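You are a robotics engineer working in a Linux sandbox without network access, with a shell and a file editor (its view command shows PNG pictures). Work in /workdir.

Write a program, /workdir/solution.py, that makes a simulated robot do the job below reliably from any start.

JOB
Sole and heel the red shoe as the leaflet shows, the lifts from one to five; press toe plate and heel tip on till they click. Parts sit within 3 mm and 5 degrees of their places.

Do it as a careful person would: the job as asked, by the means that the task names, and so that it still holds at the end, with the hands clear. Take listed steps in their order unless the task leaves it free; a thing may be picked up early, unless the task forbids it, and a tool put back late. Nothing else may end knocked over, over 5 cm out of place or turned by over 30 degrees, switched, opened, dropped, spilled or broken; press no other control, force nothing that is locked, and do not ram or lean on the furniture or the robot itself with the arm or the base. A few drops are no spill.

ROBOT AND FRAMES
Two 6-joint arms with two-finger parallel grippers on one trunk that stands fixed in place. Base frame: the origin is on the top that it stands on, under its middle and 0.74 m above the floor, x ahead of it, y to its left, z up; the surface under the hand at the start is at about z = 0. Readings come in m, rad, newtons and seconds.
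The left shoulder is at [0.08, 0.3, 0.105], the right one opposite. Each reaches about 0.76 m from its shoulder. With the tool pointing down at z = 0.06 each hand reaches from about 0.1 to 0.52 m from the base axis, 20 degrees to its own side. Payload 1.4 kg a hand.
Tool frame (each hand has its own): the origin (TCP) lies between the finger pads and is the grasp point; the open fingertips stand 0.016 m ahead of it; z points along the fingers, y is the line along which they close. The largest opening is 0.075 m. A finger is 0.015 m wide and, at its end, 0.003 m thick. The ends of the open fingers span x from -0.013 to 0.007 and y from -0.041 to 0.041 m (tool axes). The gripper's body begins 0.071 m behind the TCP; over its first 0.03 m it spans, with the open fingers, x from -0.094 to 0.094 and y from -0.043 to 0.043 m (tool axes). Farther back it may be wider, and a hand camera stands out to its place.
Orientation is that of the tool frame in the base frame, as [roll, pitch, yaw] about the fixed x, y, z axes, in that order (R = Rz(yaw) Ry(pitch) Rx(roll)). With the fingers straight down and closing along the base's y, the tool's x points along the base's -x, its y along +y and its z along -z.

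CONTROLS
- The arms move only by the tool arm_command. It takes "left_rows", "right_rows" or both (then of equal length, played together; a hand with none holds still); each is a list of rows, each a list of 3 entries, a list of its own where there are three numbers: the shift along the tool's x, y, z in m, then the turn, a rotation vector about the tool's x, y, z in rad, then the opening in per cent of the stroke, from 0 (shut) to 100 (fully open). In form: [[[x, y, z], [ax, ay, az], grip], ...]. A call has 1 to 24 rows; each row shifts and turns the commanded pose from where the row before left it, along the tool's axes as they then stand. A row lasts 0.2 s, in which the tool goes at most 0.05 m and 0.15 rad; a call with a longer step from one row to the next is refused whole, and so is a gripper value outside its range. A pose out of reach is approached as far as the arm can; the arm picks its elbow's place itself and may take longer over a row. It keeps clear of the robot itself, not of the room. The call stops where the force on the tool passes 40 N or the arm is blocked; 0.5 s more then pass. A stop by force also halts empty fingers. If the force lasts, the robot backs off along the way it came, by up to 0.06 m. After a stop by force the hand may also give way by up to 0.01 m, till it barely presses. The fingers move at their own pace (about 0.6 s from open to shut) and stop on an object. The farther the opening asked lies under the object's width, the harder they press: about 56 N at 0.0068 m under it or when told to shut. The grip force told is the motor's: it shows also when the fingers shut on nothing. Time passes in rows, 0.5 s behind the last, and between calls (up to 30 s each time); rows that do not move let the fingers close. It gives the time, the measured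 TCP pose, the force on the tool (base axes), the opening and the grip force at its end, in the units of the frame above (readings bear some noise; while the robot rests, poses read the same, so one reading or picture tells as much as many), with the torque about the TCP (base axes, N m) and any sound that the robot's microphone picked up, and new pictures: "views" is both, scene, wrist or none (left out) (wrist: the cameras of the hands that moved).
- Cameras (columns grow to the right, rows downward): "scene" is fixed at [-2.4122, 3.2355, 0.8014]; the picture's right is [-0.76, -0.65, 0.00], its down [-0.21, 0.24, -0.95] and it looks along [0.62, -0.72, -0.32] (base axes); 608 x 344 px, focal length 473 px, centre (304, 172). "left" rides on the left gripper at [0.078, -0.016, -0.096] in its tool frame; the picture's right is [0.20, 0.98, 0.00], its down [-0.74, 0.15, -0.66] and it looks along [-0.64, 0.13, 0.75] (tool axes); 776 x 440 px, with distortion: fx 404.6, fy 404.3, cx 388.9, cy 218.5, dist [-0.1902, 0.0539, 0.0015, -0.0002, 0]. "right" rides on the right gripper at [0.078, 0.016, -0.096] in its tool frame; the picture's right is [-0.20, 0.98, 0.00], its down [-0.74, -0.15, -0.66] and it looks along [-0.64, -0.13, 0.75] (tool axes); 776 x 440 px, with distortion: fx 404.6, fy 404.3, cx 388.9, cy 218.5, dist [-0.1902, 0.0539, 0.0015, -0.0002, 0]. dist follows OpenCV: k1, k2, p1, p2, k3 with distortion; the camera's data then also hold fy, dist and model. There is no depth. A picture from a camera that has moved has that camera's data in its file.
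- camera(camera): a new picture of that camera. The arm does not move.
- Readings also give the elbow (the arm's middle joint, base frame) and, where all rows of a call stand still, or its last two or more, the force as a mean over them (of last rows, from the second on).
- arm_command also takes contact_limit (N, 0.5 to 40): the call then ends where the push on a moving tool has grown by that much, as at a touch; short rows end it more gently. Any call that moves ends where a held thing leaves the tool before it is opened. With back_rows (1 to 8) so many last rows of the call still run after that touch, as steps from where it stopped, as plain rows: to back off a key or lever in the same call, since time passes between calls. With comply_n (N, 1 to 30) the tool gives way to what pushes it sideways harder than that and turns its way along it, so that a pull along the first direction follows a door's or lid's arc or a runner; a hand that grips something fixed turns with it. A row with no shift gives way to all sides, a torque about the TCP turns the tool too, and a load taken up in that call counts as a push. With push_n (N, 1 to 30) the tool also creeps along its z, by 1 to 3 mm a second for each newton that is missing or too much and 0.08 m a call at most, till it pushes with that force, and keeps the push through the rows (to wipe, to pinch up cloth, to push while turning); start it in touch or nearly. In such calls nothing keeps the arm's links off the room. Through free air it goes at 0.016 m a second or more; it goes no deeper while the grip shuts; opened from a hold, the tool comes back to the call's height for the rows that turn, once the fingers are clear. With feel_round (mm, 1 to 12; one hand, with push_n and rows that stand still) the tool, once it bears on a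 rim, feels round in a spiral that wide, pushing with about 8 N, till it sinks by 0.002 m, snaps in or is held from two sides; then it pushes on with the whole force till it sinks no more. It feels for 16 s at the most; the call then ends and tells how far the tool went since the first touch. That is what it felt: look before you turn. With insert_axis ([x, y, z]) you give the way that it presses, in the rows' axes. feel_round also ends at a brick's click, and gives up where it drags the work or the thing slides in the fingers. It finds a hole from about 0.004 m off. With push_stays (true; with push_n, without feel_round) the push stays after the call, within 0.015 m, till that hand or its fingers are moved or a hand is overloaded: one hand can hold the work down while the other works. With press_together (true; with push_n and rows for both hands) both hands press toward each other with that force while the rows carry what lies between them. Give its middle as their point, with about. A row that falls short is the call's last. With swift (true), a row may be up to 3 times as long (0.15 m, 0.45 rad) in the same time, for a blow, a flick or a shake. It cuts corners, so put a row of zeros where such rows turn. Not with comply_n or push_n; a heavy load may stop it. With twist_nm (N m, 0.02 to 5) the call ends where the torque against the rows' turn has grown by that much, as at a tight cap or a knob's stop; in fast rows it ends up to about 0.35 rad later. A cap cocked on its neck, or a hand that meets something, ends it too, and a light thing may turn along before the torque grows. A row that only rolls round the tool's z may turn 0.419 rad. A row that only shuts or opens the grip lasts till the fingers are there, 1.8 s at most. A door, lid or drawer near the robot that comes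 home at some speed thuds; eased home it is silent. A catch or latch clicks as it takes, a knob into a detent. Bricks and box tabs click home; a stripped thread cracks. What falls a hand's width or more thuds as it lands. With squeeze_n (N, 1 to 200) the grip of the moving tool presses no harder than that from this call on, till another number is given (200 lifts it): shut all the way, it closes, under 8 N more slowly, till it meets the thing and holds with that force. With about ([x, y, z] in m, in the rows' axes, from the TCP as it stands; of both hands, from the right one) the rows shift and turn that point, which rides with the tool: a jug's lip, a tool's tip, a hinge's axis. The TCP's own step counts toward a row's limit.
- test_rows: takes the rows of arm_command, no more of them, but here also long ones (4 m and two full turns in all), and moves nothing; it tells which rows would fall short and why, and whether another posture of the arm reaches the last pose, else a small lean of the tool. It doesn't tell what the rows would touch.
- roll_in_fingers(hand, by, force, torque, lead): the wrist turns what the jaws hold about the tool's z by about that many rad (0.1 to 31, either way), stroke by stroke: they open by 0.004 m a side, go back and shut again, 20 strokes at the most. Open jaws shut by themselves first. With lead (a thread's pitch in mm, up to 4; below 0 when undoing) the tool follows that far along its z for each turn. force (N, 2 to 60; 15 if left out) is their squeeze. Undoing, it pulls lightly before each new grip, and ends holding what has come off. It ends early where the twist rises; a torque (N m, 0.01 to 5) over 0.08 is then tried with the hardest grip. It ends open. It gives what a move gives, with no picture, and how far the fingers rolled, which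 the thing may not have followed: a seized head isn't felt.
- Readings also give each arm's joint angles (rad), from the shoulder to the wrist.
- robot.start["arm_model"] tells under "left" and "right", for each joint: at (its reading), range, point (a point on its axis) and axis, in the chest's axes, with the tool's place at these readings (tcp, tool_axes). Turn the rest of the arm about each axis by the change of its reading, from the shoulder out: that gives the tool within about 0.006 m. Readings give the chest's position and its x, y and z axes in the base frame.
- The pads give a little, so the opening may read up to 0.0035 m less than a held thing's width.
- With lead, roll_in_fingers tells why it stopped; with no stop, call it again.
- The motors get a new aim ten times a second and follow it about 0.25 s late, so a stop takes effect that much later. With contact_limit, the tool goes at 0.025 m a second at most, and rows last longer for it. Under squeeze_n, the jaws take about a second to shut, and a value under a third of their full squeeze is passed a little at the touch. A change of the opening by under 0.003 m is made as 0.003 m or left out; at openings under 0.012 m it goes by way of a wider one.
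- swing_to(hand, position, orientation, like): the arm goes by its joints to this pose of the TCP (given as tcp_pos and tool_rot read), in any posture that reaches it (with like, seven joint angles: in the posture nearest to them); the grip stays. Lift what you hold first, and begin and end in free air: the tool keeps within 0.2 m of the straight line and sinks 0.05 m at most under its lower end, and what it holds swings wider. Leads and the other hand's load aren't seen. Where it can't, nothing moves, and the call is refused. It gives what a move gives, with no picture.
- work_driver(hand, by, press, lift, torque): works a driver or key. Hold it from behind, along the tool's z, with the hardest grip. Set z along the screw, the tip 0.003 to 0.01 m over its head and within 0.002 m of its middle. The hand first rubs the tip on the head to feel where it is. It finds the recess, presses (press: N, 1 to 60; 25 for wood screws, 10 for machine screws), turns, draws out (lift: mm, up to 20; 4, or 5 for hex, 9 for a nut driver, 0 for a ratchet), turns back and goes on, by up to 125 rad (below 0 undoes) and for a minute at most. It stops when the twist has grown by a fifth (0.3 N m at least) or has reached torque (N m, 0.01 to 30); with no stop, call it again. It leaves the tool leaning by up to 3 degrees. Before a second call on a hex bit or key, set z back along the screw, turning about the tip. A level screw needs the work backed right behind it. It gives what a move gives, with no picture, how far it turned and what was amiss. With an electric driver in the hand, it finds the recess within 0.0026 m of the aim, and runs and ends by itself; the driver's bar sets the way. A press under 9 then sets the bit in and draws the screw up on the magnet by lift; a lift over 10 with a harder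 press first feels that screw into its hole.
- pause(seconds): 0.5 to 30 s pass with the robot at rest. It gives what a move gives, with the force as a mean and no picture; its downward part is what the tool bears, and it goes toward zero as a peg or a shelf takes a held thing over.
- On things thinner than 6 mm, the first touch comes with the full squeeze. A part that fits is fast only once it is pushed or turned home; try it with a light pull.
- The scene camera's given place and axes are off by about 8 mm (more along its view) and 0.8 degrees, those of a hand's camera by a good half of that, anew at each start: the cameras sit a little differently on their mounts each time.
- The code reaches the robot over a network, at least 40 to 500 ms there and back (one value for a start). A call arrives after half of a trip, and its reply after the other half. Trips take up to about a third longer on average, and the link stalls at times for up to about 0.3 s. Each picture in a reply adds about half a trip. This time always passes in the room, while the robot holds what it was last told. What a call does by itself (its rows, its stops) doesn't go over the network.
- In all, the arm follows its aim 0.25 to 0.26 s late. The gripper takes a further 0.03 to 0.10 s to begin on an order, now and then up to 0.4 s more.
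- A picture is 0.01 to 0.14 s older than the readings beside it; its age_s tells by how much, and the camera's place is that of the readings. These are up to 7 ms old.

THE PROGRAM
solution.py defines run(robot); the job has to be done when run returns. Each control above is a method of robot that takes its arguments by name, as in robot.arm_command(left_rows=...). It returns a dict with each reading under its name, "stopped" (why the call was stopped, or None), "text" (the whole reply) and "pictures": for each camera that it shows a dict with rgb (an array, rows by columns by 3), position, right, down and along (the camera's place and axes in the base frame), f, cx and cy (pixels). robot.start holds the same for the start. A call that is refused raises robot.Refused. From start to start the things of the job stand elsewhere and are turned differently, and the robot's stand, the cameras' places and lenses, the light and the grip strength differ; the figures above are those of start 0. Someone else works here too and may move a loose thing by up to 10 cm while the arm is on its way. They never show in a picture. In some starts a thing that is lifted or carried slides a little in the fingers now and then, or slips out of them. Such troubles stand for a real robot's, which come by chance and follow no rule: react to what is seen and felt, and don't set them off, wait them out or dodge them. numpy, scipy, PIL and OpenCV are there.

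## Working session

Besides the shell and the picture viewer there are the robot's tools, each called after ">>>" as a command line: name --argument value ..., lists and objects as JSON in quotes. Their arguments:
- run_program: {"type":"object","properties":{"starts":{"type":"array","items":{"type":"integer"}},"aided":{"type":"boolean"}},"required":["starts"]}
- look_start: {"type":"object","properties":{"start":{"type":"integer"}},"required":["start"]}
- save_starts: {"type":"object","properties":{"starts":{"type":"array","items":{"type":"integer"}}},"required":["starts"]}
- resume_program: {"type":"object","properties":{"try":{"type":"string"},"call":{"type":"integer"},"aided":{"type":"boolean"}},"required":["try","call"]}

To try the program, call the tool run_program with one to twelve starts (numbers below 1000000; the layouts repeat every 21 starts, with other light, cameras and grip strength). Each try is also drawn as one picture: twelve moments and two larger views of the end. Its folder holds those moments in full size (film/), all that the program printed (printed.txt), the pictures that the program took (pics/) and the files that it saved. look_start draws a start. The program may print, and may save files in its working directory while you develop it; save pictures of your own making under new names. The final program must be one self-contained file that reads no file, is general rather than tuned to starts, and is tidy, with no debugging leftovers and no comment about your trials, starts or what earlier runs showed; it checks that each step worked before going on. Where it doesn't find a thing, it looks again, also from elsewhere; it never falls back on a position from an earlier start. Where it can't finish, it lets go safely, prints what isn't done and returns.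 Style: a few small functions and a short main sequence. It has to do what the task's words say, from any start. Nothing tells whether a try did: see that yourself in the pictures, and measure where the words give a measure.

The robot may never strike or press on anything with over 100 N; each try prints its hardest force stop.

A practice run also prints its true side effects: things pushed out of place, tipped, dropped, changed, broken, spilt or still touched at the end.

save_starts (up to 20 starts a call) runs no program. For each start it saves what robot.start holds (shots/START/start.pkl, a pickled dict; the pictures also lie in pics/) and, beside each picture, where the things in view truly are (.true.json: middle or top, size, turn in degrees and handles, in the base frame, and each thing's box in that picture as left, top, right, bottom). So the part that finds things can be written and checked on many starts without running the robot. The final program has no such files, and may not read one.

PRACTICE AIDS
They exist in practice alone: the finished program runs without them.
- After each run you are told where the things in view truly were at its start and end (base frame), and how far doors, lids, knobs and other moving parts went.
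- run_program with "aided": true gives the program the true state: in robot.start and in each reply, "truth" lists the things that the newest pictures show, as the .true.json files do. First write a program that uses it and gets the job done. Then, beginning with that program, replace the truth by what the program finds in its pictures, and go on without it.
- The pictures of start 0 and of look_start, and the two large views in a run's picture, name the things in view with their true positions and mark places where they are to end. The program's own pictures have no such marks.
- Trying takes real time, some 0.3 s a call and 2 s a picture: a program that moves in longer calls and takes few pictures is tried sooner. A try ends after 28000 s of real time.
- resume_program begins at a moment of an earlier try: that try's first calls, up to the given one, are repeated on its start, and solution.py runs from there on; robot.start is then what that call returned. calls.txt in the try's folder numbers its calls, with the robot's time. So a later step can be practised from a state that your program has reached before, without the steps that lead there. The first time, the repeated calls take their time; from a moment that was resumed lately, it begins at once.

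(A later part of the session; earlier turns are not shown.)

```bash
cd /workdir && cat src/c_vision.py
```

```text
# ---------------------------------------------------------------- pictures

FOCAL, CENTRE, CANVAS = 404.6, np.array([480., 270.]), (960, 540)
LENS = np.array([[FOCAL, 0, CENTRE[0]], [0, FOCAL, CENTRE[1]], [0, 0, 1]])
LOOSE = spread(3, 3)
Fit = namedtuple("Fit", "pose support share info")


def project(points):
    return FOCAL * points[..., :2] / np.maximum(points[..., 2:], 0.02) + CENTRE


def rates(T, points, normals):
    """By how many pixels the edge points of a shape at T move along their normals, for each small motion of it."""
    X = apply(T, points)
    pull = FOCAL / X[:, 2:] * np.c_[normals, -(normals * X[:, :2]).sum(1) / X[:, 2]] @ T[:3, :3]
    return np.c_[pull, np.cross(points, pull)]


def facing(T):
    """How squarely the top of a thing at T faces the camera, from -1 to 1."""
    return -unit(T[:3, 3]) @ T[:3, 2]


def pixels(image, uv):
    u, v = np.moveaxis(np.rint(uv).clip(0, np.array(CANVAS) - 1).astype(int), -1, 0)
    return image[v, u]


def suits(part, rgb):
    """How well colours suit a part, from 0 to 1."""
    red, green, blue = np.moveaxis(np.log(rgb + 10), -1, 0)
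    slack = (0.12, 0.2, 0.4) + 0.25 * np.r_[np.abs(part.colour[:2]) + part.black, 0]
    return 1 / (1 + norm((np.stack([red - green, blue - green, green], -1) - part.colour) / slack, axis=-1) ** 4 / 60)


def meet(eye, uv, height):
    """Where the rays of a camera through these pixels meet a level plane."""
    rays = np.c_[(uv - CENTRE) / FOCAL, np.ones(len(uv))] @ eye[:3, :3].T
    return eye[:3, 3] + rays * (height - eye[2, 3]) / np.minimum(rays[:, 2:], -0.01)


def distinct(moves, scores, apart, count):
    """The best moves, no two of them near each other."""
    moves, best = moves[np.argsort(-scores)[:20000]], []
    while len(moves) and len(best) < count:
        best.append(moves[0])
        moves = moves[(np.abs(moves - moves[0]) > apart).any(1)]
    return np.array(best)


def hidden(points, eye, planes, margin):
    """Which points the eye cannot see for a convex solid, given by its planes."""
    out = points @ planes[:, :3].T + planes[:, 3] - margin
    rate = (eye - points) @ planes[:, :3].T
    t = -out / np.where(np.abs(rate) < 1e-9, 1e-9, rate)
    enter = np.where(rate <= -1e-9, t, 0).max(1).clip(0)
    return enter < np.where(rate > -1e-9, t, 1).min(1).clip(None, 1)


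class View:
    """An undistorted hand camera picture with its colour gradients. Poses are in the camera's frame."""

    def __init__(self, picture):
        lens = np.array([[picture["f"], 0, picture["cx"]], [0, picture["fy"], picture["cy"]], [0, 0, 1]])
        maps = cv2.initUndistortRectifyMap(lens, np.array(picture["dist"], float), None, LENS, CANVAS, cv2.CV_32FC1)
        raw = picture["rgb"].astype(np.float32)
        self.rgb = cv2.remap(raw, *maps, cv2.INTER_CUBIC, borderMode=cv2.BORDER_REPLICATE).clip(0, 255)
        covered = cv2.remap(np.ones(raw.shape[:2], np.uint8), *maps, cv2.INTER_NEAREST)
        self.inside = cv2.erode(covered, np.ones((9, 9))) > 0
        smooth, light = cv2.GaussianBlur(self.rgb, (0, 0), 0.7), 32 * (cv2.GaussianBlur(self.rgb, (0, 0), 8) + 30)
        self.gx, self.gy = cv2.Scharr(smooth, -1, 1, 0) / light, cv2.Scharr(smooth, -1, 0, 1) / light
        self.blockers, self.maps = [], {}

    def unblocked(self, X, blockers):
        """Which points lie in the picture with nothing in front of them."""
        seen = pixels(self.inside, project(X)) & (X[:, 2] > 0.03)
        for shape, T in [*self.blockers, *blockers]:
            back = inv(T)
            for _, planes, _ in shape.solids:
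                seen[seen] = ~hidden(apply(back, X[seen]), back[:3, 3], planes, 0.7 * MM)
        return seen

    def edges(self, shape, T, blockers=()):
        """The shape's edge points in sight, and the normals of the edges in the picture."""
        eye = inv(T)[:3, 3]
        sight = unit(eye - shape.points)
        points = shape.points + shape.radii[:, None] * unit(np.cross(shape.tangents, sight))
        X = apply(T, points)
        seen = self.unblocked(X, blockers) & ((shape.walls * sight).sum(1) >= shape.slants)
        for owner, planes, _ in shape.solids:
            k = seen & (shape.owners != owner)
            seen[k] = ~hidden(points[k], eye, planes, 0.2 * MM)
        along = project(X + 1e-4 * shape.tangents @ T[:3, :3].T) - project(X)
        return points[seen], unit(along[seen] @ [[0, 1], [-1, 0]])

    def profile(self, uv, normals, reach):
        """At half-pixel steps along each normal: the strength of the nearest edge, its offset and its firmness."""
        steps = np.arange(-reach - 0.5, reach + 0.6, 0.5)
        grid = (uv[:, None] + steps[:, None] * normals[:, None]).astype(np.float32)
        gx, gy = (cv2.remap(g, grid, None, cv2.INTER_CUBIC) for g in (self.gx, self.gy))
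        nx, ny = normals.T[:, :, None, None]
        power = norm(gx * nx + gy * ny, axis=2)
        firm = (power - norm(gy * nx - gx * ny, axis=2)).clip(0)[:, 1:-1]
        a, b, c = power[:, :-2], power[:, 1:-1], power[:, 2:]
        peak = (b >= a) & (b > c) & (b > 0.3 * cv2.dilate(power, np.ones((1, 11)))[:, 1:-1])
        offsets = steps[1:-1] + (0.25 * (a - c) / np.minimum(a - 2 * b + c, -1e-9)).clip(-0.5, 0.5)
        return b, offsets, peak * firm ** 2 / (firm ** 2 + 0.03 ** 2)

    def measure(self, uv, normals, reach):
        """Offset and firmness of the best edge along each normal, nearer ones being preferred."""
        power, offsets, firm = self.profile(uv, normals, reach + 0.5)
        best = np.arange(len(uv)), (firm * power ** 0.3 * np.exp(-(offsets / reach) ** 2)).argmax(1)
        return offsets[best], firm[best]

    def refine(self, shape, T, sigma, blockers=(), prior=None, reaches=(2, 2)):
        """Pull the pose T onto the picture's edges, held softly to the prior pose."""
        prior, hold = T if prior is None else prior, np.diag(1 / sigma ** 2)
        for reach in reaches:
            points, normals = self.edges(shape, T, blockers)
            if len(points) < 15:
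                return Fit(T, 0., 0, np.zeros((6, 6)))
            uv = project(apply(T, points))
            offsets, firm = self.measure(uv, normals, reach)
            target = (uv * normals).sum(1) + offsets
            for _ in range(3):
                miss, J = target - (project(apply(T, points)) * normals).sum(1), rates(T, points, normals)
                weight = 0.5 * firm / (1 + (miss / (0.3 * reach)) ** 2)
                info = J.T * weight @ J
                T = T @ exp(np.linalg.solve(info + hold, J.T @ (weight * miss) - hold @ log(inv(prior) @ T)))
        support = firm * np.exp(-(miss / 1.2) ** 2)
        return Fit(T, support.mean(), len(points) / min((shape.slants <= 0).sum(), 500), info)

    def lock(self, shape, T, doubt, blockers=()):
        """The likeliest pose of a shape that is expected at T with the covariance doubt."""
        rng, root = np.random.default_rng(0), np.linalg.cholesky(doubt)
        points, normals = self.edges(shape, T, blockers)
        if len(points) < 15:
            return T
        points, normals = points[::len(points) // 300 + 1], normals[::len(points) // 300 + 1]
        J = (rates(T, points, normals) @ root).astype(np.float32)
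        off = norm(J, axis=1).mean()
        if off > 7:
            return self.search(shape, T, rng.normal(size=(min(int(4 * off ** 2.5), 20000), 6)) @ root.T, blockers)[0].pose
        firm, moves = self.profile(project(apply(T, points)), normals, 25)[2], np.zeros((1, 6))
        for scatter, count in (1.3, 2500), (0.5, 30), (0.3, 30), (0.2, 30), (0.1, 30):
            moves = np.r_[moves, (moves[:, None] + scatter * rng.normal(size=(len(moves), count, 6))).reshape(-1, 6)]
            near = np.exp(-(np.subtract.outer(*[np.arange(101) / 2] * 2) / max(1.2, 0.3 * scatter * off)) ** 2)
            at = (2 * moves.astype(np.float32) @ J.T + 50.5).clip(0, 100).astype(np.int32)
            score = 60 * (firm @ near).clip(0, 1)[np.arange(len(J)), at].mean(1) - (moves ** 2).sum(1) / 2
            moves = moves[np.argsort(-score)[:30]]
        return T @ exp(root @ moves[0])

    def track(self, shape, T, doubt, blockers=()):
        """The fit, by this picture alone, of a shape that is expected at T with the covariance doubt."""
        return self.refine(shape, self.lock(shape, T, doubt, blockers), LOOSE, blockers)

    def check(self, shape, T, tight, wide):
        """The fit of a shape that ought to be at T, and whether it plainly is elsewhere."""
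        near, far = (self.refine(shape, self.lock(shape, T, np.diag(sigma ** 2)), sigma, prior=T) for sigma in (tight, wide))
        points, normals = self.edges(shape, far.pose)
        apart = ((project(apply(far.pose, points)) - project(apply(near.pose, points))) * normals).sum(1)
        return (far, True) if far.support > near.support + 0.08 and np.mean(apart ** 2) > 1 else (near, False)

    def response(self, blur):
        """For eight directions, how near each pixel is to an edge across that direction."""
        if not self.maps:
            self.maps[0] = []
            xx, xy, yy = ((a * b) @ np.ones(3, np.float32) for a, b in
                          [(self.gx, self.gx), (self.gx, self.gy), (self.gy, self.gy)])
            for angle in np.arange(8) * np.pi / 8:
                c, s = float(np.cos(angle)), float(np.sin(angle))
                across = (c * c * xx + 2 * c * s * xy + s * s * yy).clip(0)
                firm = (np.sqrt(across) - 1.5 * np.sqrt((xx + yy - across).clip(0))).clip(0)
                self.maps[0].append(cv2.blur(firm ** 2 / (firm ** 2 + 0.03 ** 2), (3, 3)) * self.inside)
        if blur not in self.maps:
            near = [cv2.GaussianBlur(cv2.dilate(firm, np.ones((blur, blur))), (0, 0), blur / 2) for firm in self.maps[0]]
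            clutter = cv2.blur(sum(near) / 8, (21, 21))
            self.maps[blur] = np.stack([firm - clutter for firm in near], -1)
        return self.maps[blur]

    def free(self, blockers):
        """Mask of the picture outside the blockers."""
        mask = self.inside.astype(np.uint8)
        for shape, T in [*self.blockers, *blockers]:
            for _, _, corners in shape.solids:
                outline = cv2.convexHull(project(apply(T, corners)).clip(-3000, 3000).astype(np.int32))
                cv2.fillConvexPoly(mask, outline, 0)
        return cv2.erode(mask, np.ones((7, 7))) > 0

    def scores(self, shape, T, moves, blur, free, count=60):
        """How well the shape's outline lies on edges, for many moves away from the pose T."""
        if len(moves) > 4000:
            return np.concatenate([self.scores(shape, T, some, blur, free, count) for some in np.array_split(moves, 4)])
        always = np.flatnonzero((shape.slants <= 0) & (shape.radii == 0))
        k = always[np.linspace(0, len(always) - 1, count).astype(int)]
        R = (T[:3, :3] @ Rotation.from_rotvec(moves[:, 3:]).as_matrix()).astype(np.float32).reshape(-1, 3)
        X, D = ((R @ v[k].T.astype(np.float32)).reshape(-1, 3, count) for v in (shape.points, shape.tangents))
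        X += apply(T, moves[:, :3]).astype(np.float32)[:, :, None]
        x, y = (X[:, i] / np.maximum(X[:, 2], 0.02) for i in (0, 1))
        way = np.rint(np.arctan2(D[:, 0] - x * D[:, 2], y * D[:, 2] - D[:, 1]) * (8 / np.pi)).astype(np.int32) & 7
        u, v = ((FOCAL * w + size / 2 + 0.5).clip(0, size - 1).astype(np.int32) for w, size in zip((x, y), CANVAS))
        at = v * CANVAS[0] + u
        seen = free.ravel()[at]
        return (self.response(blur).ravel()[at * 8 + way] * seen).sum(1) / (0.6 * seen.sum(1) + 0.4 * count)

    def search(self, shape, T, moves, blockers=(), sigma=LOOSE, keep=3):
        """Fits of the shape, the best first, starting from many moves away from the pose T."""
        rng, free, scatter = np.random.default_rng(0), self.free(blockers), moves.std(0) + 1e-6
        centre, size = moves.mean(0), np.ptp(shape.points, axis=0).max()
        pixel = np.median(norm(apply(T, moves[:, :3]), axis=1)) / FOCAL * np.r_[1, 1, 1, [2 / size] * 3]
        moves = distinct(moves, self.scores(shape, T, moves, 9, free, 36), 14 * pixel, 20 * keep)
        for blur in (9, 5, 5, 3, 3):
            near = moves[:, None] + rng.normal(size=(len(moves), 30, 6)) * 0.6 * np.minimum(blur * pixel, scatter)
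            near[:, 0] = moves
            score = self.scores(shape, T, near.reshape(-1, 6), blur, free).reshape(len(moves), -1)
            moves, score = near[np.arange(len(moves)), score.argmax(1)], score.max(1)
        fits = [self.refine(shape, T @ exp(move), sigma, blockers, T @ exp(np.where(scatter > sigma, move, centre)),
                            (6, 4, 3, 2, 2))
                for move in distinct(moves, score, np.maximum(5 * pixel, scatter / 5), keep)]
        return sorted(fits, key=lambda fit: -fit.support * min(fit.share, 0.6))

    def colour(self, part, T, blockers=()):
        """The colour of the part's face at T."""
        X = apply(T, np.r_[part.face, 0.9 * part.face + 0.1 * np.roll(part.face, len(part.face) // 2, 0)])
        X = X[self.unblocked(X, blockers)]
        return np.median(pixels(self.rgb, project(X)), axis=0) if len(X) > 3 else np.array([0., 255, 0])
```

```bash
cd /workdir && cat src/d_arm.py src/e_world.py
```

```text
# ---------------------------------------------------------------- arms

def camera_pose(picture):
    axes = np.transpose([picture[key] for key in ("right", "down", "along")])
    return pose(picture["position"], Rotation.from_matrix(axes).as_rotvec())


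class Arm:
    """One arm. Poses of its tool are true ones: the readings put right by the calibration."""

    MASSES = np.array([0, 0, 1.15, 0.73, 0.22, 0.4, 0.7])
    SOFTNESS = np.array([0, 0.04, 0.03, 0.7, 0.8, 0.29]) * DEG
    PLAY = np.array([0.08, 0.03, 0.01, 0.01, 0.045, 0.055]) * DEG

    def __init__(self, robot, hand):
        self.robot, self.hand, start = robot, hand, robot.start
        model = start["arm_model"][hand]
        self.moving = np.ptp(model["range"], axis=1) > 0.1
        self.at, self.limits, points, axes = (np.array(model[key])[self.moving] for key in ("at", "range", "point", "axis"))
        self.points, self.axes = points + start["chest position"], unit(axes)
        turn = Rotation.from_matrix(np.transpose(model["tool_axes"])).as_rotvec()
        self.home = pose(np.add(model["tcp"], start["chest position"]), turn)
        self.base, self.offsets, self.flange, self.local = np.eye(4), np.zeros(6), np.eye(4), np.eye(4)
        self.q, self.slack, self.opening = None, np.zeros(6), 100
        self.held, self.grasp, self.anchor, self.span = None, None, None, 0
        self.heard, self.bias = "", np.eye(4)
        self.read(start)
        self.aim = self.reading
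        self.mount = self.told_mount = inv(self.reading) @ camera_pose(start["pictures"][hand])

    def chain(self, q):
        """The tool's pose, the joints' twists and the torques of the arm's weight."""
        T, axes, points = np.eye(4), [], []
        for axis, point, angle in zip(self.axes, self.points, q - self.at):
            axes.append(T[:3, :3] @ axis)
            points.append(apply(T, point))
            joint = pose(turn=axis * angle)
            joint[:3, 3] = point - joint[:3, :3] @ point
            T = T @ joint
        T, axes, points = T @ self.home, np.array(axes), np.array(points)
        levers = np.r_[points, [apply(T, np.array([0.01, 0, -0.1]))]] - points[:, None]
        moments = (np.triu(np.tile(self.MASSES, (6, 1)))[:, :, None] * levers).sum(1)
        torques = 9.81 * (axes[:, 1] * moments[:, 0] - axes[:, 0] * moments[:, 1])
        return T, np.c_[np.cross(points, axes), axes].T, torques

    def joints(self, T, q):
        """The joint angles near q that give a pose; None where there are none."""
        for _ in range(50):
            now, twists, _ = self.chain(q)
            miss = log(inv(now) @ T)
            if np.abs(miss).max() < 1e-5:
                return q
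            J = adjoint(inv(now)) @ twists
            step = np.linalg.solve(J.T @ J + 1e-6 * np.eye(6), J.T @ miss)
            q = q + step * min(1, 0.4 / np.abs(step).max())
        return None

    def read(self, reply):
        told = {key[len(self.hand) + 1:]: value for key, value in reply.items() if key.startswith(self.hand)}
        self.force, self.width = np.array(told["ft_force"]), told["grip_width"]
        turn = Rotation.from_euler("xyz", told["tool_rot"]).as_rotvec()
        self.told = pose(told["tcp_pos"], turn)
        self.stand(self.told @ self.bias, np.array(told["joint angles"])[self.moving])

    def stand(self, reading, angles):
        """Take in a reading of the tool's pose, and reckon how the joints bend and where they stand in their play."""
        q = self.joints(reading, angles)
        q = angles if q is None else q
        self.slack = (self.slack - (q - (q if self.q is None else self.q))).clip(-self.PLAY, self.PLAY)
        self.reading, self.q, self.bent = reading, q, q + self.slack + self.SOFTNESS * self.chain(q)[2]

    def tool(self, q=None):
        """The tool's true pose, now or at other joint readings."""
        bent = self.bent if q is None else q + self.SOFTNESS * self.chain(q)[2]
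        return self.base @ self.chain(bent + self.offsets)[0] @ self.flange @ self.local

    def camera(self):
        return self.tool() @ self.mount

    def solve(self, T, q):
        """The joint readings at which the tool truly stands at T; None where there are none."""
        q = self.joints(inv(self.base) @ T @ inv(self.flange @ self.local), q)
        return None if q is None else q - self.offsets - self.SOFTNESS * self.chain(q - self.offsets)[2]

    def nearest(self, T, spare=0.015):
        """The joint readings for T, cut back to the joints' limits."""
        for seed in self.at, self.q:
            q = self.solve(T, seed)
            if q is not None:
                return q.clip(self.limits[:, 0] + spare, self.limits[:, 1] - spare)
        raise Missed(f"The {self.hand} hand cannot reach a place.")

    def margin(self, T):
        """How far the joints stay from their limits with the tool at T."""
        q = self.solve(T, self.at)
        return -1 if q is None else min((q - self.limits[:, 0]).min(), (self.limits[:, 1] - q).min())

    def reaches(self, *poses):
        """Whether the arm can go through these poses without meeting itself."""
        way = [self.aim] + [self.chain(self.nearest(T))[0] for T in poses]
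        return "fall short" not in self.robot.test_rows(**{self.hand + "_rows": self.rows(way)})["text"]

    def rows(self, way):
        steps = [log(inv(a) @ b) for a, b in zip(way, way[1:])]
        return [[step[:3].tolist(), step[3:].tolist(), self.opening] for step in steps]

    def send(self, rows, **options):
        """Play the rows; tell whether they ran to their end."""
        for first in range(0, len(rows), 24):
            reply = self.robot.arm_command(**{self.hand + "_rows": rows[first:first + 24]}, views="none", **options)
            self.read(reply)
            self.heard += str(reply.get("heard", ""))
            stopped = reply["stopped"] or any("out of reach" in key for key in reply)
            self.aim = self.reading if stopped else self.aim
            if self.held and self.width < self.span - 9 * MM:
                raise Missed(f"The {self.held.name} slipped from the fingers.")
            if stopped:
                return False
        return True

    def follow(self, way, **options):
        """Go along poses as they read."""
        self.aim = way[-1]
        return self.send(self.rows(way), **options)

    def swing(self, *stations, pace=0.03):
        """Go by the joints through the stations."""
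        way = [self.chain(self.q)[0]]
        for a, b in zip((self.q, *stations), stations):
            fine = [self.chain(q)[0] for q in np.linspace(a, b, 9)]
            steps = np.array([log(inv(A) @ B) for A, B in zip(fine, fine[1:])])
            count = int(8 * max(norm(steps[:, :3], axis=1).max() / pace, norm(steps[:, 3:], axis=1).max() / 0.13)) + 1
            way += [self.chain(q)[0] for q in np.linspace(a, b, count + 1)[1:]]
        return self.follow(way)

    def line(self, start, end, pace, **options):
        step = log(inv(start) @ end)
        count = int(max(norm(step[:3]) / pace, norm(step[3:]) / 0.08)) + 1
        return self.follow([start @ exp(step * t) for t in np.linspace(0, 1, count + 1)], **options)

    def go(self, T, gain=0.7, pace=0.01, **options):
        """Go straight to a pose, making up the given share of what the last move fell short by."""
        q = self.nearest(T)
        q = q - (self.slack + self.q - q).clip(-self.PLAY, self.PLAY)
        return self.line(self.aim @ exp(gain * log(inv(self.aim) @ self.reading)), self.chain(q)[0], pace, **options)

    def shift(self, by, pace=0.01, **options):
        """Shift the commanded pose, which may lie beyond a touch."""
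        turn = self.aim[:3, :3] @ self.tool()[:3, :3].T
        return self.line(self.aim, pose(turn @ by) @ self.aim, pace, **options)

    def open(self, width, **options):
        """Set the opening of the fingers."""
        self.opening = float(np.clip(100 * width / 0.075, 0, 100))
        self.send([[[0, 0, 0], [0, 0, 0], self.opening]] * 2, **options)

    def press(self, force):
        """Push straight down with a force, and keep the commanded pose in mind."""
        self.send(self.rows([self.aim] * 8), push_n=force, insert_axis=(-self.tool()[2, :3]).tolist())
        self.aim = self.reading

    def picture(self):
        picture = self.robot.camera(camera=self.hand)["pictures"][self.hand]
        self.stand(camera_pose(picture) @ inv(self.told_mount), self.q)
        self.bias = inv(self.told) @ self.reading
        return View(picture)
# ---------------------------------------------------------------- the world

class Mark:
    """A thing at rest, with what is known of its pose before any picture."""

    def __init__(self, shape, T, sigma):
        self.shape, self.pose, self.prior, self.sigma, self.columns = shape, T, T, sigma, None


class World:
    """Where the things lie and how the arms err, as all pictures so far are best explained."""

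    ARM_SIGMA = np.r_[spread((15, 8, 8), 1), np.array([1, 1, 1, 4, 4, 4]) * DEG, spread(1, 0.25)]
    LOCAL_SIGMA, FIT_SIGMA = spread(0.3, 0.1), spread(0.15, 0.3)

    def __init__(self, robot):
        self.left, self.right = self.arms = Arm(robot, "left"), Arm(robot, "right")
        self.left.columns, self.right.columns = np.arange(36).reshape(2, 18)
        self.marks, self.shots, self.shoe, self.boards = [], [], None, {}
        self.loose, self.places, self.last, self.blocked = list(PARTS), {}, {}, []
        self.covariance = np.diag(np.tile(self.ARM_SIGMA, 2) ** 2)

    def add(self, shape, T, sigma):
        mark = Mark(shape, T, sigma)
        mark.columns = len(self.covariance) + np.arange(6)
        self.marks.append(mark)
        self.covariance = block_diag(self.covariance, np.diag(sigma ** 2))
        return mark

    def effects(self, arm, bent):
        """The tool's pose at these joint angles, and how each error of the arm moves it."""
        chain, twists, _ = arm.chain(bent + arm.offsets)
        back = adjoint(inv(chain @ arm.flange))
        return arm.base @ chain @ arm.flange, np.c_[back, back @ twists, np.eye(6)]

    def adjust(self):
        """One Gauss-Newton step on the arms' errors and the marks' poses. Each picture has a small error of its own."""
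        hold = 1 / np.concatenate([self.ARM_SIGMA] * 2 + [mark.sigma for mark in self.marks]) ** 2
        state = np.concatenate([np.r_[log(arm.base), arm.offsets, log(arm.flange)] for arm in self.arms]
                               + [log(inv(mark.prior) @ mark.pose) for mark in self.marks])
        H, g, systems = np.diag(hold), -hold * state, []
        for shot in self.shots:
            tool, effects = self.effects(shot.arm, shot.bent)
            columns = np.concatenate([shot.arm.columns] + [mark.columns for mark in shot.fits])
            misses = [log(inv(tool @ shot.arm.mount @ fit.pose) @ mark.pose) for mark, fit in shot.fits.items()]
            B = np.vstack([-adjoint(inv(mark.pose) @ tool) for mark in shot.fits])
            W, J = shot.info * shot.trust[:, None], np.c_[B @ effects, np.eye(len(B))]
            gain = np.linalg.solve(np.diag(shot.calm / self.LOCAL_SIGMA ** 2) + B.T @ W @ B, B.T @ W)
            pull = J.T @ (W - W @ B @ gain)
            H[np.ix_(columns, columns)] += pull @ J
            g[columns] -= pull @ np.concatenate(misses)
            systems.append((shot, columns, np.concatenate(misses), J, B, gain))
        self.covariance = inv(H)
        step = self.covariance @ g
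        for arm in self.arms:
            base, offsets, flange = step[arm.columns].reshape(3, 6)
            arm.base, arm.offsets, arm.flange = arm.base @ exp(base), arm.offsets + offsets, arm.flange @ exp(flange)
        for mark in self.marks:
            mark.pose = mark.pose @ exp(step[mark.columns])
        for shot, columns, miss, J, B, gain in systems:
            miss = miss + J @ step[columns]
            local = -gain @ miss
            miss = miss + B @ local
            shot.trust = np.repeat(1 / (1 + (miss * (shot.info @ miss)).reshape(-1, 6).sum(1) / 12), 6)
            shot.calm, shot.arm.local = min(1, 10 / (4 + norm(local / self.LOCAL_SIGMA) ** 2)), exp(local)
        return np.abs(step).max()

    def note(self, arm, fits):
        """Take in the fits of one picture."""
        floor = np.diag(self.FIT_SIGMA ** 2)
        info = block_diag(*[fit.info @ inv(np.eye(6) + floor @ fit.info) for fit in fits.values()])
        self.shots.append(SimpleNamespace(arm=arm, bent=arm.bent, fits=fits, info=info, trust=np.ones(len(info)), calm=1))
        for turn in range(8):
            if self.adjust() < 0.002 and turn:
                break

    def doubt(self, arm, mark):
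        """The covariance of the mark's pose as the arm's camera will see it."""
        tool, effects = self.effects(arm, arm.bent)
        B, columns = -adjoint(inv(mark.pose) @ tool), np.r_[arm.columns, mark.columns]
        J = np.c_[B @ effects, np.eye(6)]
        return J @ self.covariance[np.ix_(columns, columns)] @ J.T + B * (2 * self.LOCAL_SIGMA) ** 2 @ B.T

    def sight(self, view, arm, mark):
        """The fit of a mark where it is expected; None where it does not show there."""
        T = inv(arm.camera()) @ mark.pose
        blockers = [] if mark is self.shoe else [(self.shoe.shape, inv(arm.camera()) @ self.shoe.pose)]
        if norm(T[:3, 3]) > 0.45 or len(view.edges(mark.shape, T, blockers)[0]) < 25:
            return None
        fit = view.track(mark.shape, T, 2 * self.doubt(arm, mark), blockers)
        return fit if fit.support > 0.5 and fit.share > 0.2 and (mark is self.shoe or facing(fit.pose) > 0.25) else None

    def snap(self, arm):
        """A picture in which the fingers are known to hide things."""
        view = arm.picture()
        view.blockers = [(finger_shape(arm.width), inv(arm.mount))]
        return view

    def look(self, arm):
        """Take a picture and learn from all known things in it. Gives the view and their fits."""
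        view = self.snap(arm)
        if arm.held and arm.anchor is not None:
            self.fit_held(view, arm)
        fits = {mark: fit for mark in [self.shoe, *self.places.values()] if (fit := self.sight(view, arm, mark))}
        if fits:
            self.note(arm, fits)
        else:
            arm.local = np.eye(4)
        return view, fits

    def fit_held(self, view, arm):
        """Find how the held part sits in the fingers: as it was taken, unless it has plainly slid."""
        shape = arm.held.shape
        for wide in spread(2, 4), spread(6, 12):
            fit, moved = view.check(shape, inv(arm.mount) @ arm.anchor, spread(0.35, (0.4, 0.4, 1)), wide)
            if fit.support > 0.6:
                break
        if fit.support < 0.4:
            raise Missed(f"The {arm.held.name} does not show in the fingers.")
        arm.grasp = arm.mount @ fit.pose
        arm.anchor = arm.grasp if moved else arm.anchor
        view.blockers.append((shape, fit.pose))

    def fit_fingers(self, arm):
        """Find how the camera sits on the hand, from its open fingers; tell whether they showed well."""
        moves = np.random.default_rng(0).normal(size=(6000, 6)) * spread((6, 4, 6), 0)
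        fit = arm.picture().search(finger_shape(arm.width), inv(arm.mount), moves, sigma=spread(6, 0.3))[0]
        if fit.support > 0.7:
            arm.mount = inv(fit.pose)
        return fit.support > 0.7

    def spot_shoe(self, arm):
        """Seek the shoe at the largest red patch in a picture; tell whether it is there."""
        view, eye = self.snap(arm), arm.camera()
        red, green, blue = cv2.GaussianBlur(view.rgb, (0, 0), 2).transpose(2, 0, 1) + 10
        _, labels, sizes, _ = cv2.connectedComponentsWithStats(((red > 2.3 * np.maximum(green, blue))
                                                                & view.free(())).astype(np.uint8))
        if sizes[1:, 4].max(initial=0) < 2500:
            return False
        patch = meet(eye, np.argwhere(labels == 1 + sizes[1:, 4].argmax())[::10, ::-1], SHOE_HEIGHT - 0.005)
        middle, shape, fits = patch.mean(0), shoe_shape(), []
        way = np.linalg.svd(patch - middle, full_matrices=False)[2][0]
        moves = np.random.default_rng(0).normal(size=(30000, 6)) * spread((18, 18, 10), (3, 3, 7))
        moves = moves @ adjoint(pose((0.09, 0, 0.02))).T
        for yaw in np.arctan2(way[1], way[0]) + np.array([0, np.pi]):
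            T = level((*middle[:2], SHOE_HEIGHT), yaw) @ pose((-0.08, 0, 0))
            fits += view.search(shape, inv(eye) @ T, moves)
        fit = max(fits, key=lambda fit: fit.support * min(fit.share, 0.6))
        if fit.support < 0.55 or fit.share < 0.5:
            return False
        T = eye @ fit.pose
        self.shoe = self.add(shape, level((*T[:2, 3], SHOE_HEIGHT), heading(T)), spread((50, 50, 2), (0.1, 0.1, 20)))
        self.note(arm, {self.shoe: fit})
        return True

    def guesses(self, part, eye, uv):
        """Batches of poses for a part that shows at these pixels: level, then tipped, leaning or on the shoe."""
        rng = np.random.default_rng(len(self.shots))
        yaws = np.arange(0, 2 * np.pi, max(5 * MM / norm(part.shape.points, axis=1).max(), 3 * DEG))
        kinds = [(part.foot + np.array([0, BOARD_HEIGHT, BLOCK_HEIGHT, BLOCK_HEIGHT]), 0, len(uv) * len(yaws)),
                 (np.linspace(0.005, 0.04), 16 * DEG, 150000), (np.linspace(0.12, 0.17), 12 * DEG, 150000)]
        for heights, sway, count in kinds[:3 if part in self.last else 1]:
            k = rng.permutation(max(count, len(uv) * len(yaws)))[:count]
            places = meet(eye, uv[k % len(uv)], rng.choice(heights, (count, 1)) + part.thick) - (0, 0, part.thick)
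            turns = Rotation.from_euler("xyz", np.c_[sway * rng.normal(size=(count, 2)), yaws[k // len(uv) % len(yaws)]])
            by_shoe = self.shoe.shape.distances(apply(inv(self.shoe.pose), places)) < 0.045
            moves = np.c_[places, turns.as_rotvec()][by_shoe | (heights[0] < 0.1)]
            if len(moves) > 50:
                yield moves, bool(heights[0] > 0.1)

    def spot(self, view, arm, part):
        """Seek a part anywhere in the picture; tell whether it is there."""
        eye = arm.camera()
        others = [(mark.shape, inv(eye) @ mark.pose) for mark in [self.shoe, *self.places.values()]]
        small = cv2.resize(view.rgb, None, fx=1 / 3, fy=1 / 3, interpolation=cv2.INTER_AREA)
        likely = cv2.dilate(cv2.erode((suits(part, small) > 0.7).astype(np.uint8), np.ones((2, 2))), np.ones((5, 5)))
        uv = 6 * np.argwhere(likely[::2, ::2] & view.free(others[1:])[::6, ::6])[:, ::-1]
        spots = meet(eye, uv, BLOCK_HEIGHT)
        uv = uv[(norm(spots - eye[:3, 3], axis=1) < 0.4) & (norm(spots - arm.points[0], axis=1) < 0.57)]
        for moves, on_shoe in self.guesses(part, eye, uv) if len(uv) else ():
            for fit in view.search(part.shape, inv(eye), moves, others[on_shoe:], keep=4):
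                colour = view.colour(part, fit.pose, others[on_shoe:])
                rivals = [suits(other, colour) for other in HEEL_PARTS if part in HEEL_PARTS]
                clear = fit.support > 0.65 and fit.share > 0.7 and facing(fit.pose) > 0.35
                if clear and suits(part, colour) >= max([0.6, *rivals]):
                    self.place(part, eye @ fit.pose)
                    self.note(arm, {self.places[part]: fit})
                    return True
        return False

    def place(self, part, T, shift=10, turn=5):
        """Expect a part at T. One that is low down and nearly level lies flat."""
        flat = tilt(T) < 5 * DEG and T[2, 3] < 0.05
        T = level(T[:3, 3], heading(T)) if flat else T
        self.places[part] = self.add(part.shape, T, spread(shift, (0.4, 0.4, turn) if flat else turn))

    def lay_out(self, part):
        """The first part found on its block tells where its board and the other parts on that are."""
        mark = self.places[part]
        if part.board not in self.boards and abs(mark.pose[2, 3] - part.home[2, 3]) < 5 * MM:
            self.boards[part.board] = Shape().add(part.board, inv(part.home)), mark
            for other in self.loose:
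                if other.board is part.board and other is not part:
                    self.place(other, mark.pose @ inv(part.home) @ other.home, 3, 2)

    def forget(self, part):
        self.last[part] = self.places.pop(part).pose[:3, 3]

    def obstacles(self, spare=None):
        """The shapes and poses of all known things but the spared part."""
        things = [(self.shoe.shape, self.shoe), (PINS, self.shoe), *self.boards.values()] if self.shoe else []
        things += [(part.shape, mark) for part, mark in self.places.items() if part is not spare]
        return [(POLE, np.eye(4))] + [(shape, mark.pose) for shape, mark in things]

    def distances(self, points, spare=None):
        """About how far each of the points is from the things on the table."""
        return np.min([shape.distances(apply(inv(T), points)) for shape, T in self.obstacles(spare)], axis=0)

    def nearer(self, point):
        """The arms, first the one on whose side a point lies."""
        return self.arms if point[1] > 0.06 else self.arms[::-1]

    def seat(self, part):
        return self.shoe.pose @ part.seat

    def join(self, part):
        """From now on the part belongs to the shoe."""
        self.shoe.shape.add(part.shape, part.seat)
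        self.loose.remove(part)
        self.places.pop(part, None)
```

```bash
cd /workdir && cat src/f_route.py src/z_dev.py
```

```text
# ---------------------------------------------------------------- ways through free air

def clearance(world, arm, T, width=None, spare=None):
    """About how much more room than they need the hand at T and what it holds have, leaving out the spared part."""
    points, need = hand_points(round(arm.width if width is None else width, 3))
    if arm.held and arm.held is not spare:
        load = apply(arm.grasp, arm.held.shape.points[::3])
        points, need = np.r_[points, load], np.r_[need, [1.5 * MM] * len(load)]
    points = apply(T, points)
    return (np.minimum(points[:, 2], world.distances(points, spare)) - need).min()


def tucked(q):
    """The posture drawn in and raised, in which the arm swings over everything."""
    return np.r_[q[0], -0.32, 1.714, 1.429, np.pi / 2, q[5]]


def room(world, arm, stations):
    """The least clearance on the way through the stations."""
    return min(clearance(world, arm, arm.tool(a + t ** 1.5 * (b - a)))
               for a, b in zip(stations, stations[1:]) for t in np.linspace(0, 1, 13)[1:])


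def way_out(world, arm, q):
    """Stations from q to the tucked posture that keep clear of things."""
    T, ways = arm.tool(q), [[q, tucked(q)]]
    wanted = min(0.015, clearance(world, arm, T))
    for shift in [(0, 0, 0.03), (-0.04, 0, 0.02), (0, 0.04, 0.03), (0, 0.07, 0.06), (-0.07, 0, 0.02), (0, -0.05, 0.04)]:
        if room(world, arm, ways[-1]) >= wanted:
            return ways[-1]
        if arm.margin(pose(shift) @ T) > -0.3:
            aside = arm.nearest(pose(shift) @ T, 0.04)
            ways.append([q, aside, tucked(aside)])
    return max(ways, key=lambda way: room(world, arm, way))


def travel(world, arm, T=None):
    """Go to a pose through free air, or with none to the resting posture."""
    q = tucked(arm.at) if T is None else arm.nearest(T, 0.04)
    near = norm(log(inv(arm.tool()) @ arm.tool(q)) / spread(120, 50)) < 1
    direct = near and room(world, arm, [arm.q, q]) > 0.012
    if not arm.swing(*([q] if direct else way_out(world, arm, arm.q)[1:] + way_out(world, arm, q)[::-1])):
        raise Missed(f"The {arm.hand} arm did not get through.")


def gaze(world, arm, target, yaw, distance):
    """Bring a place into the camera's view, clear of the fingers; tell whether that can be done."""
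    for farther, lean in product((0, 0.03, 0.06), np.arange(0, 36, 4) * DEG):
        sight = apply(arm.mount, (distance + farther) * unit(np.array([0, -0.17, 1])))
        T = pose(target) @ pointing(yaw, lean) @ pose(-sight)
        if arm.margin(T) > 0.08 and T[2, 3] > 0.075 and clearance(world, arm, T) > 0.012:
            try:
                travel(world, arm, T)
            except Missed:
                return False
            return True
    return False
# ================================================================ development only
import pickle as _pickle, time as _time, traceback as _tb
np.set_printoptions(precision=2, suppress=True, linewidth=220)
def _sh():
    x = _D.world.shoe.pose[0, 3]
    return level([min((.3414, .2914, .3164, .3664, .3914), key=lambda v: abs(v - x)), .2072, .1187], -90 * DEG)
_D = SimpleNamespace(n=0, log=[], truth={}, t0=_time.process_time(), save=True, rt=0, loud=False)
def _md(v): return np.r_[v[:3] / MM, v[3:] / DEG].round(1)
def _tpart(x):
    n = x['name']
    if n == 'heel lift': return LIFTS[int(np.argmin(np.abs(np.array([.05, .048, .046, .043, .041]) - x['size'][1])))]
    return {'cork filler': CORK, 'leather sole': SOLE, 'rubber heel tip': HEEL_TIP, 'shank': SHANK, 'toe plate': TOE_PLATE}.get(n)
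def _say(*a):
    s = f"[{_D.n} {_D.rt:.0f}s] " + ' '.join(map(str, a))
    with open('log.txt', 'a') as h: h.write(s + '\n')
    if _D.loud: print(s)
def print(*a, _p=print):
    _p(*a)
    if not _D.loud:
        with open('log.txt', 'a') as h: h.write('>>>> ' + ' '.join(map(str, a)) + '\n')
class _Robot:
    def __init__(s, r): s.r = r; s.start = r.start; s.Refused = r.Refused; _D.log.append(('start', {}, r.start))
    def __getattr__(s, name):
        def call(**kw):
            rep = getattr(s.r, name)(**kw); _D.n += 1; _D.rt = rep.get('time', _D.rt)
            keep = {k: v for k, v in rep.items() if k != 'pictures'}
            keep['pictures'] = {c: {k: v for k, v in p.items() if k != 'rgb'} for c, p in rep.get('pictures', {}).items()}
            _D.log.append((name, kw, keep))
            if rep.get('truth'): _D.truth = {_tpart(x): x for x in rep['truth'] if _tpart(x)}
            odd = [l for l in rep['text'].split('\n') if not l.startswith(('stopped in', 'time', 'left_', 'right_', 'chest', 'left joints', 'right joints', 'truth', 'stops so far', 'head pan')) and 'joints allow' not in l]
            if name not in ('camera', 'test_rows') and (odd or rep['stopped']): _say('   !!', str(rep['stopped'])[:75], odd)
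            return rep
        return call
def _overlay(view, items, name):
    if not _D.save: return
    im = view.rgb.astype(np.uint8)[:, :, ::-1].copy()
    for shape, T, B in items:
        keep = view.blockers; view.blockers = [b for b in keep if b[0] is not shape]
        p, n = view.edges(shape, T, B); view.blockers = keep
        if not len(p): continue
        uv = project(apply(T, p)); d, f = view.measure(uv, n, 2)
        for u, dd, ff in zip(uv, d, f):
            cv2.circle(im, tuple(np.rint(u * 16).astype(int)), 10, (0, 255, 0) if ff * np.exp(-(dd / 1.2) ** 2) > .3 else (255, 0, 255), -1, cv2.LINE_AA, 4)
    cv2.imwrite(f'o{_D.n:03d}.jpg', im, [cv2.IMWRITE_JPEG_QUALITY, 88])
def _name(world, m): return 'shoe' if m is world.shoe else next((p.name.replace(' ', '')[:5] for p, k in world.places.items() if k is m), '?')
_look, _held, _note = World.look, World.fit_held, World.note
def _look2(world, arm):
    _D.world = world; view, fits = _look(world, arm); eye = inv(arm.camera())
    items = [(m.shape, f.pose, []) for m, f in fits.items()] + ([(arm.held.shape, inv(arm.mount) @ arm.grasp, [])] if arm.held else [])
    _overlay(view, items, '')
    s = ' '.join(f"{_name(world, m)}:{f.support:.2f}/{f.share:.1f}" for m, f in fits.items())
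    extra = ''
    if arm.held:
        p = arm.held; e = log(inv(world.shoe.pose @ p.seat) @ arm.tool() @ arm.grasp)
        if norm(e[:3]) < .07:
            extra = f" seat {_md(e)}"
            if p in _D.truth: extra += f" T{_terr(p)}"
    _say('  look', arm.hand[0], s, 'loc', _md(log(arm.local))[:3], 'F', arm.force, extra)
    return view, fits
def _terr(p):
    _SH = _sh(); x = _D.truth[p]; P = apply(_SH @ p.seat, p.shape.points); m = (P.min(0) + P.max(0)) / 2; d = _SH[:3, :3].T @ (np.array(x['centre']) - m)
    return f"{(d / MM).round(1)} yaw {x['yaw'] + 90:.0f} tilt {x.get('tilt')}"
def _held2(world, view, arm):
    g = arm.grasp; p = arm.held
    try: _held(world, view, arm)
    except Missed:
        _overlay(view, [(p.shape, inv(arm.mount) @ g, [])], ''); _say('  held LOST width', arm.width); raise
    view.blockers.pop(); f = view.refine(p.shape, inv(arm.mount) @ arm.grasp, spread(.01, .01), reaches=(2,)); view.blockers.append((p.shape, f.pose))
    d = _md(log(inv(g) @ arm.grasp))
    if np.abs(d).max() > .25 or f.support < .6: _say(f'  held {f.support:.2f}/{f.share:.1f} moved', d, 'w', arm.width)
World.look, World.fit_held = _look2, _held2
class _P(_pickle.Pickler):
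    def persistent_id(s, o):
        if isinstance(o, _Robot): return ('robot', 0)
        if isinstance(o, Part): return ('part', PARTS.index(o))
        if isinstance(o, type) and globals().get(o.__name__) is o: return ('cls', o.__name__)
def _snap(world, f):
    with open(f, 'wb') as h: _P(h, 4).dump(world)
def _load(robot, data):
    import io
    class U(_pickle.Unpickler):
        def persistent_load(s, k): return robot if k[0] == 'robot' else PARTS[k[1]] if k[0] == 'part' else globals()[k[1]]
    return U(io.BytesIO(data)).load()
def _trace(name, show=None):
    f = globals()[name]
    def g(world, *a, **k):
        if name in ('insert', 'pick', 'fit_part') and _D.save: _snap(world, f'state_{_D.n}_{name}.pkl')
        _say(name, *[getattr(x, 'name', getattr(x, 'hand', '')) for x in a])
        r = f(world, *a, **k)
        if show: show(world, a, r)
        return r
    globals()[name] = g
def _ins(world, a, r):
    p = a[0]
    _say('  inspected', p.name, r, _md(log(inv(world.seat(p)) @ world.places[p].pose)), _terr(p) if p in _D.truth else '')
for _n in 'calibrate fit_part seek pick set_down insert let_go recover'.split(): _trace(_n)
for _n in 'confirm thread lower push_edge advance'.split(): _trace(_n, lambda w, a, r, n=_n: _say('  ', n, '->', r))
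_trace('inspect', _ins)
_trace('choose_berth', lambda w, a, r: _say('  berth', _md(log(r @ a[0].grasp))))
_trace('choose_grip', lambda w, a, r: _say('  grip', r[0].hand, 'tilt', round(180 - tilt(r[1].pose) / DEG), _md(log(r[1].hold)), r[2:], 'at', _md(log(w.places[a[0]].pose))))
_check = View.check
def _check2(view, shape, T, tight, wide):
    fit, moved = _check(view, shape, T, tight, wide)
    _D.fit = fit
    if moved or not view.blockers[0][0] or fit.support < .6 or _D.insp: _say(f'    check {fit.support:.2f}/{fit.share:.1f}', moved, _md(log(inv(T) @ fit.pose)))
    if _D.insp: _overlay(view, [(shape, fit.pose, [])], '')
    return fit, moved
View.check = _check2
_D.insp = False
_inspect = inspect
def inspect(world, part):
    _D.insp = True
    try: return _inspect(world, part)
    finally: _D.insp = False
_run = run
def run(robot):
    try: _run(_Robot(robot))
    except Exception: _tb.print_exc(); print(_tb.format_exc())
    finally:
        print('cpu', round(_time.process_time() - _D.t0))
        if _D.save: _pickle.dump(_D.log, open('log.pkl', 'wb'))
```

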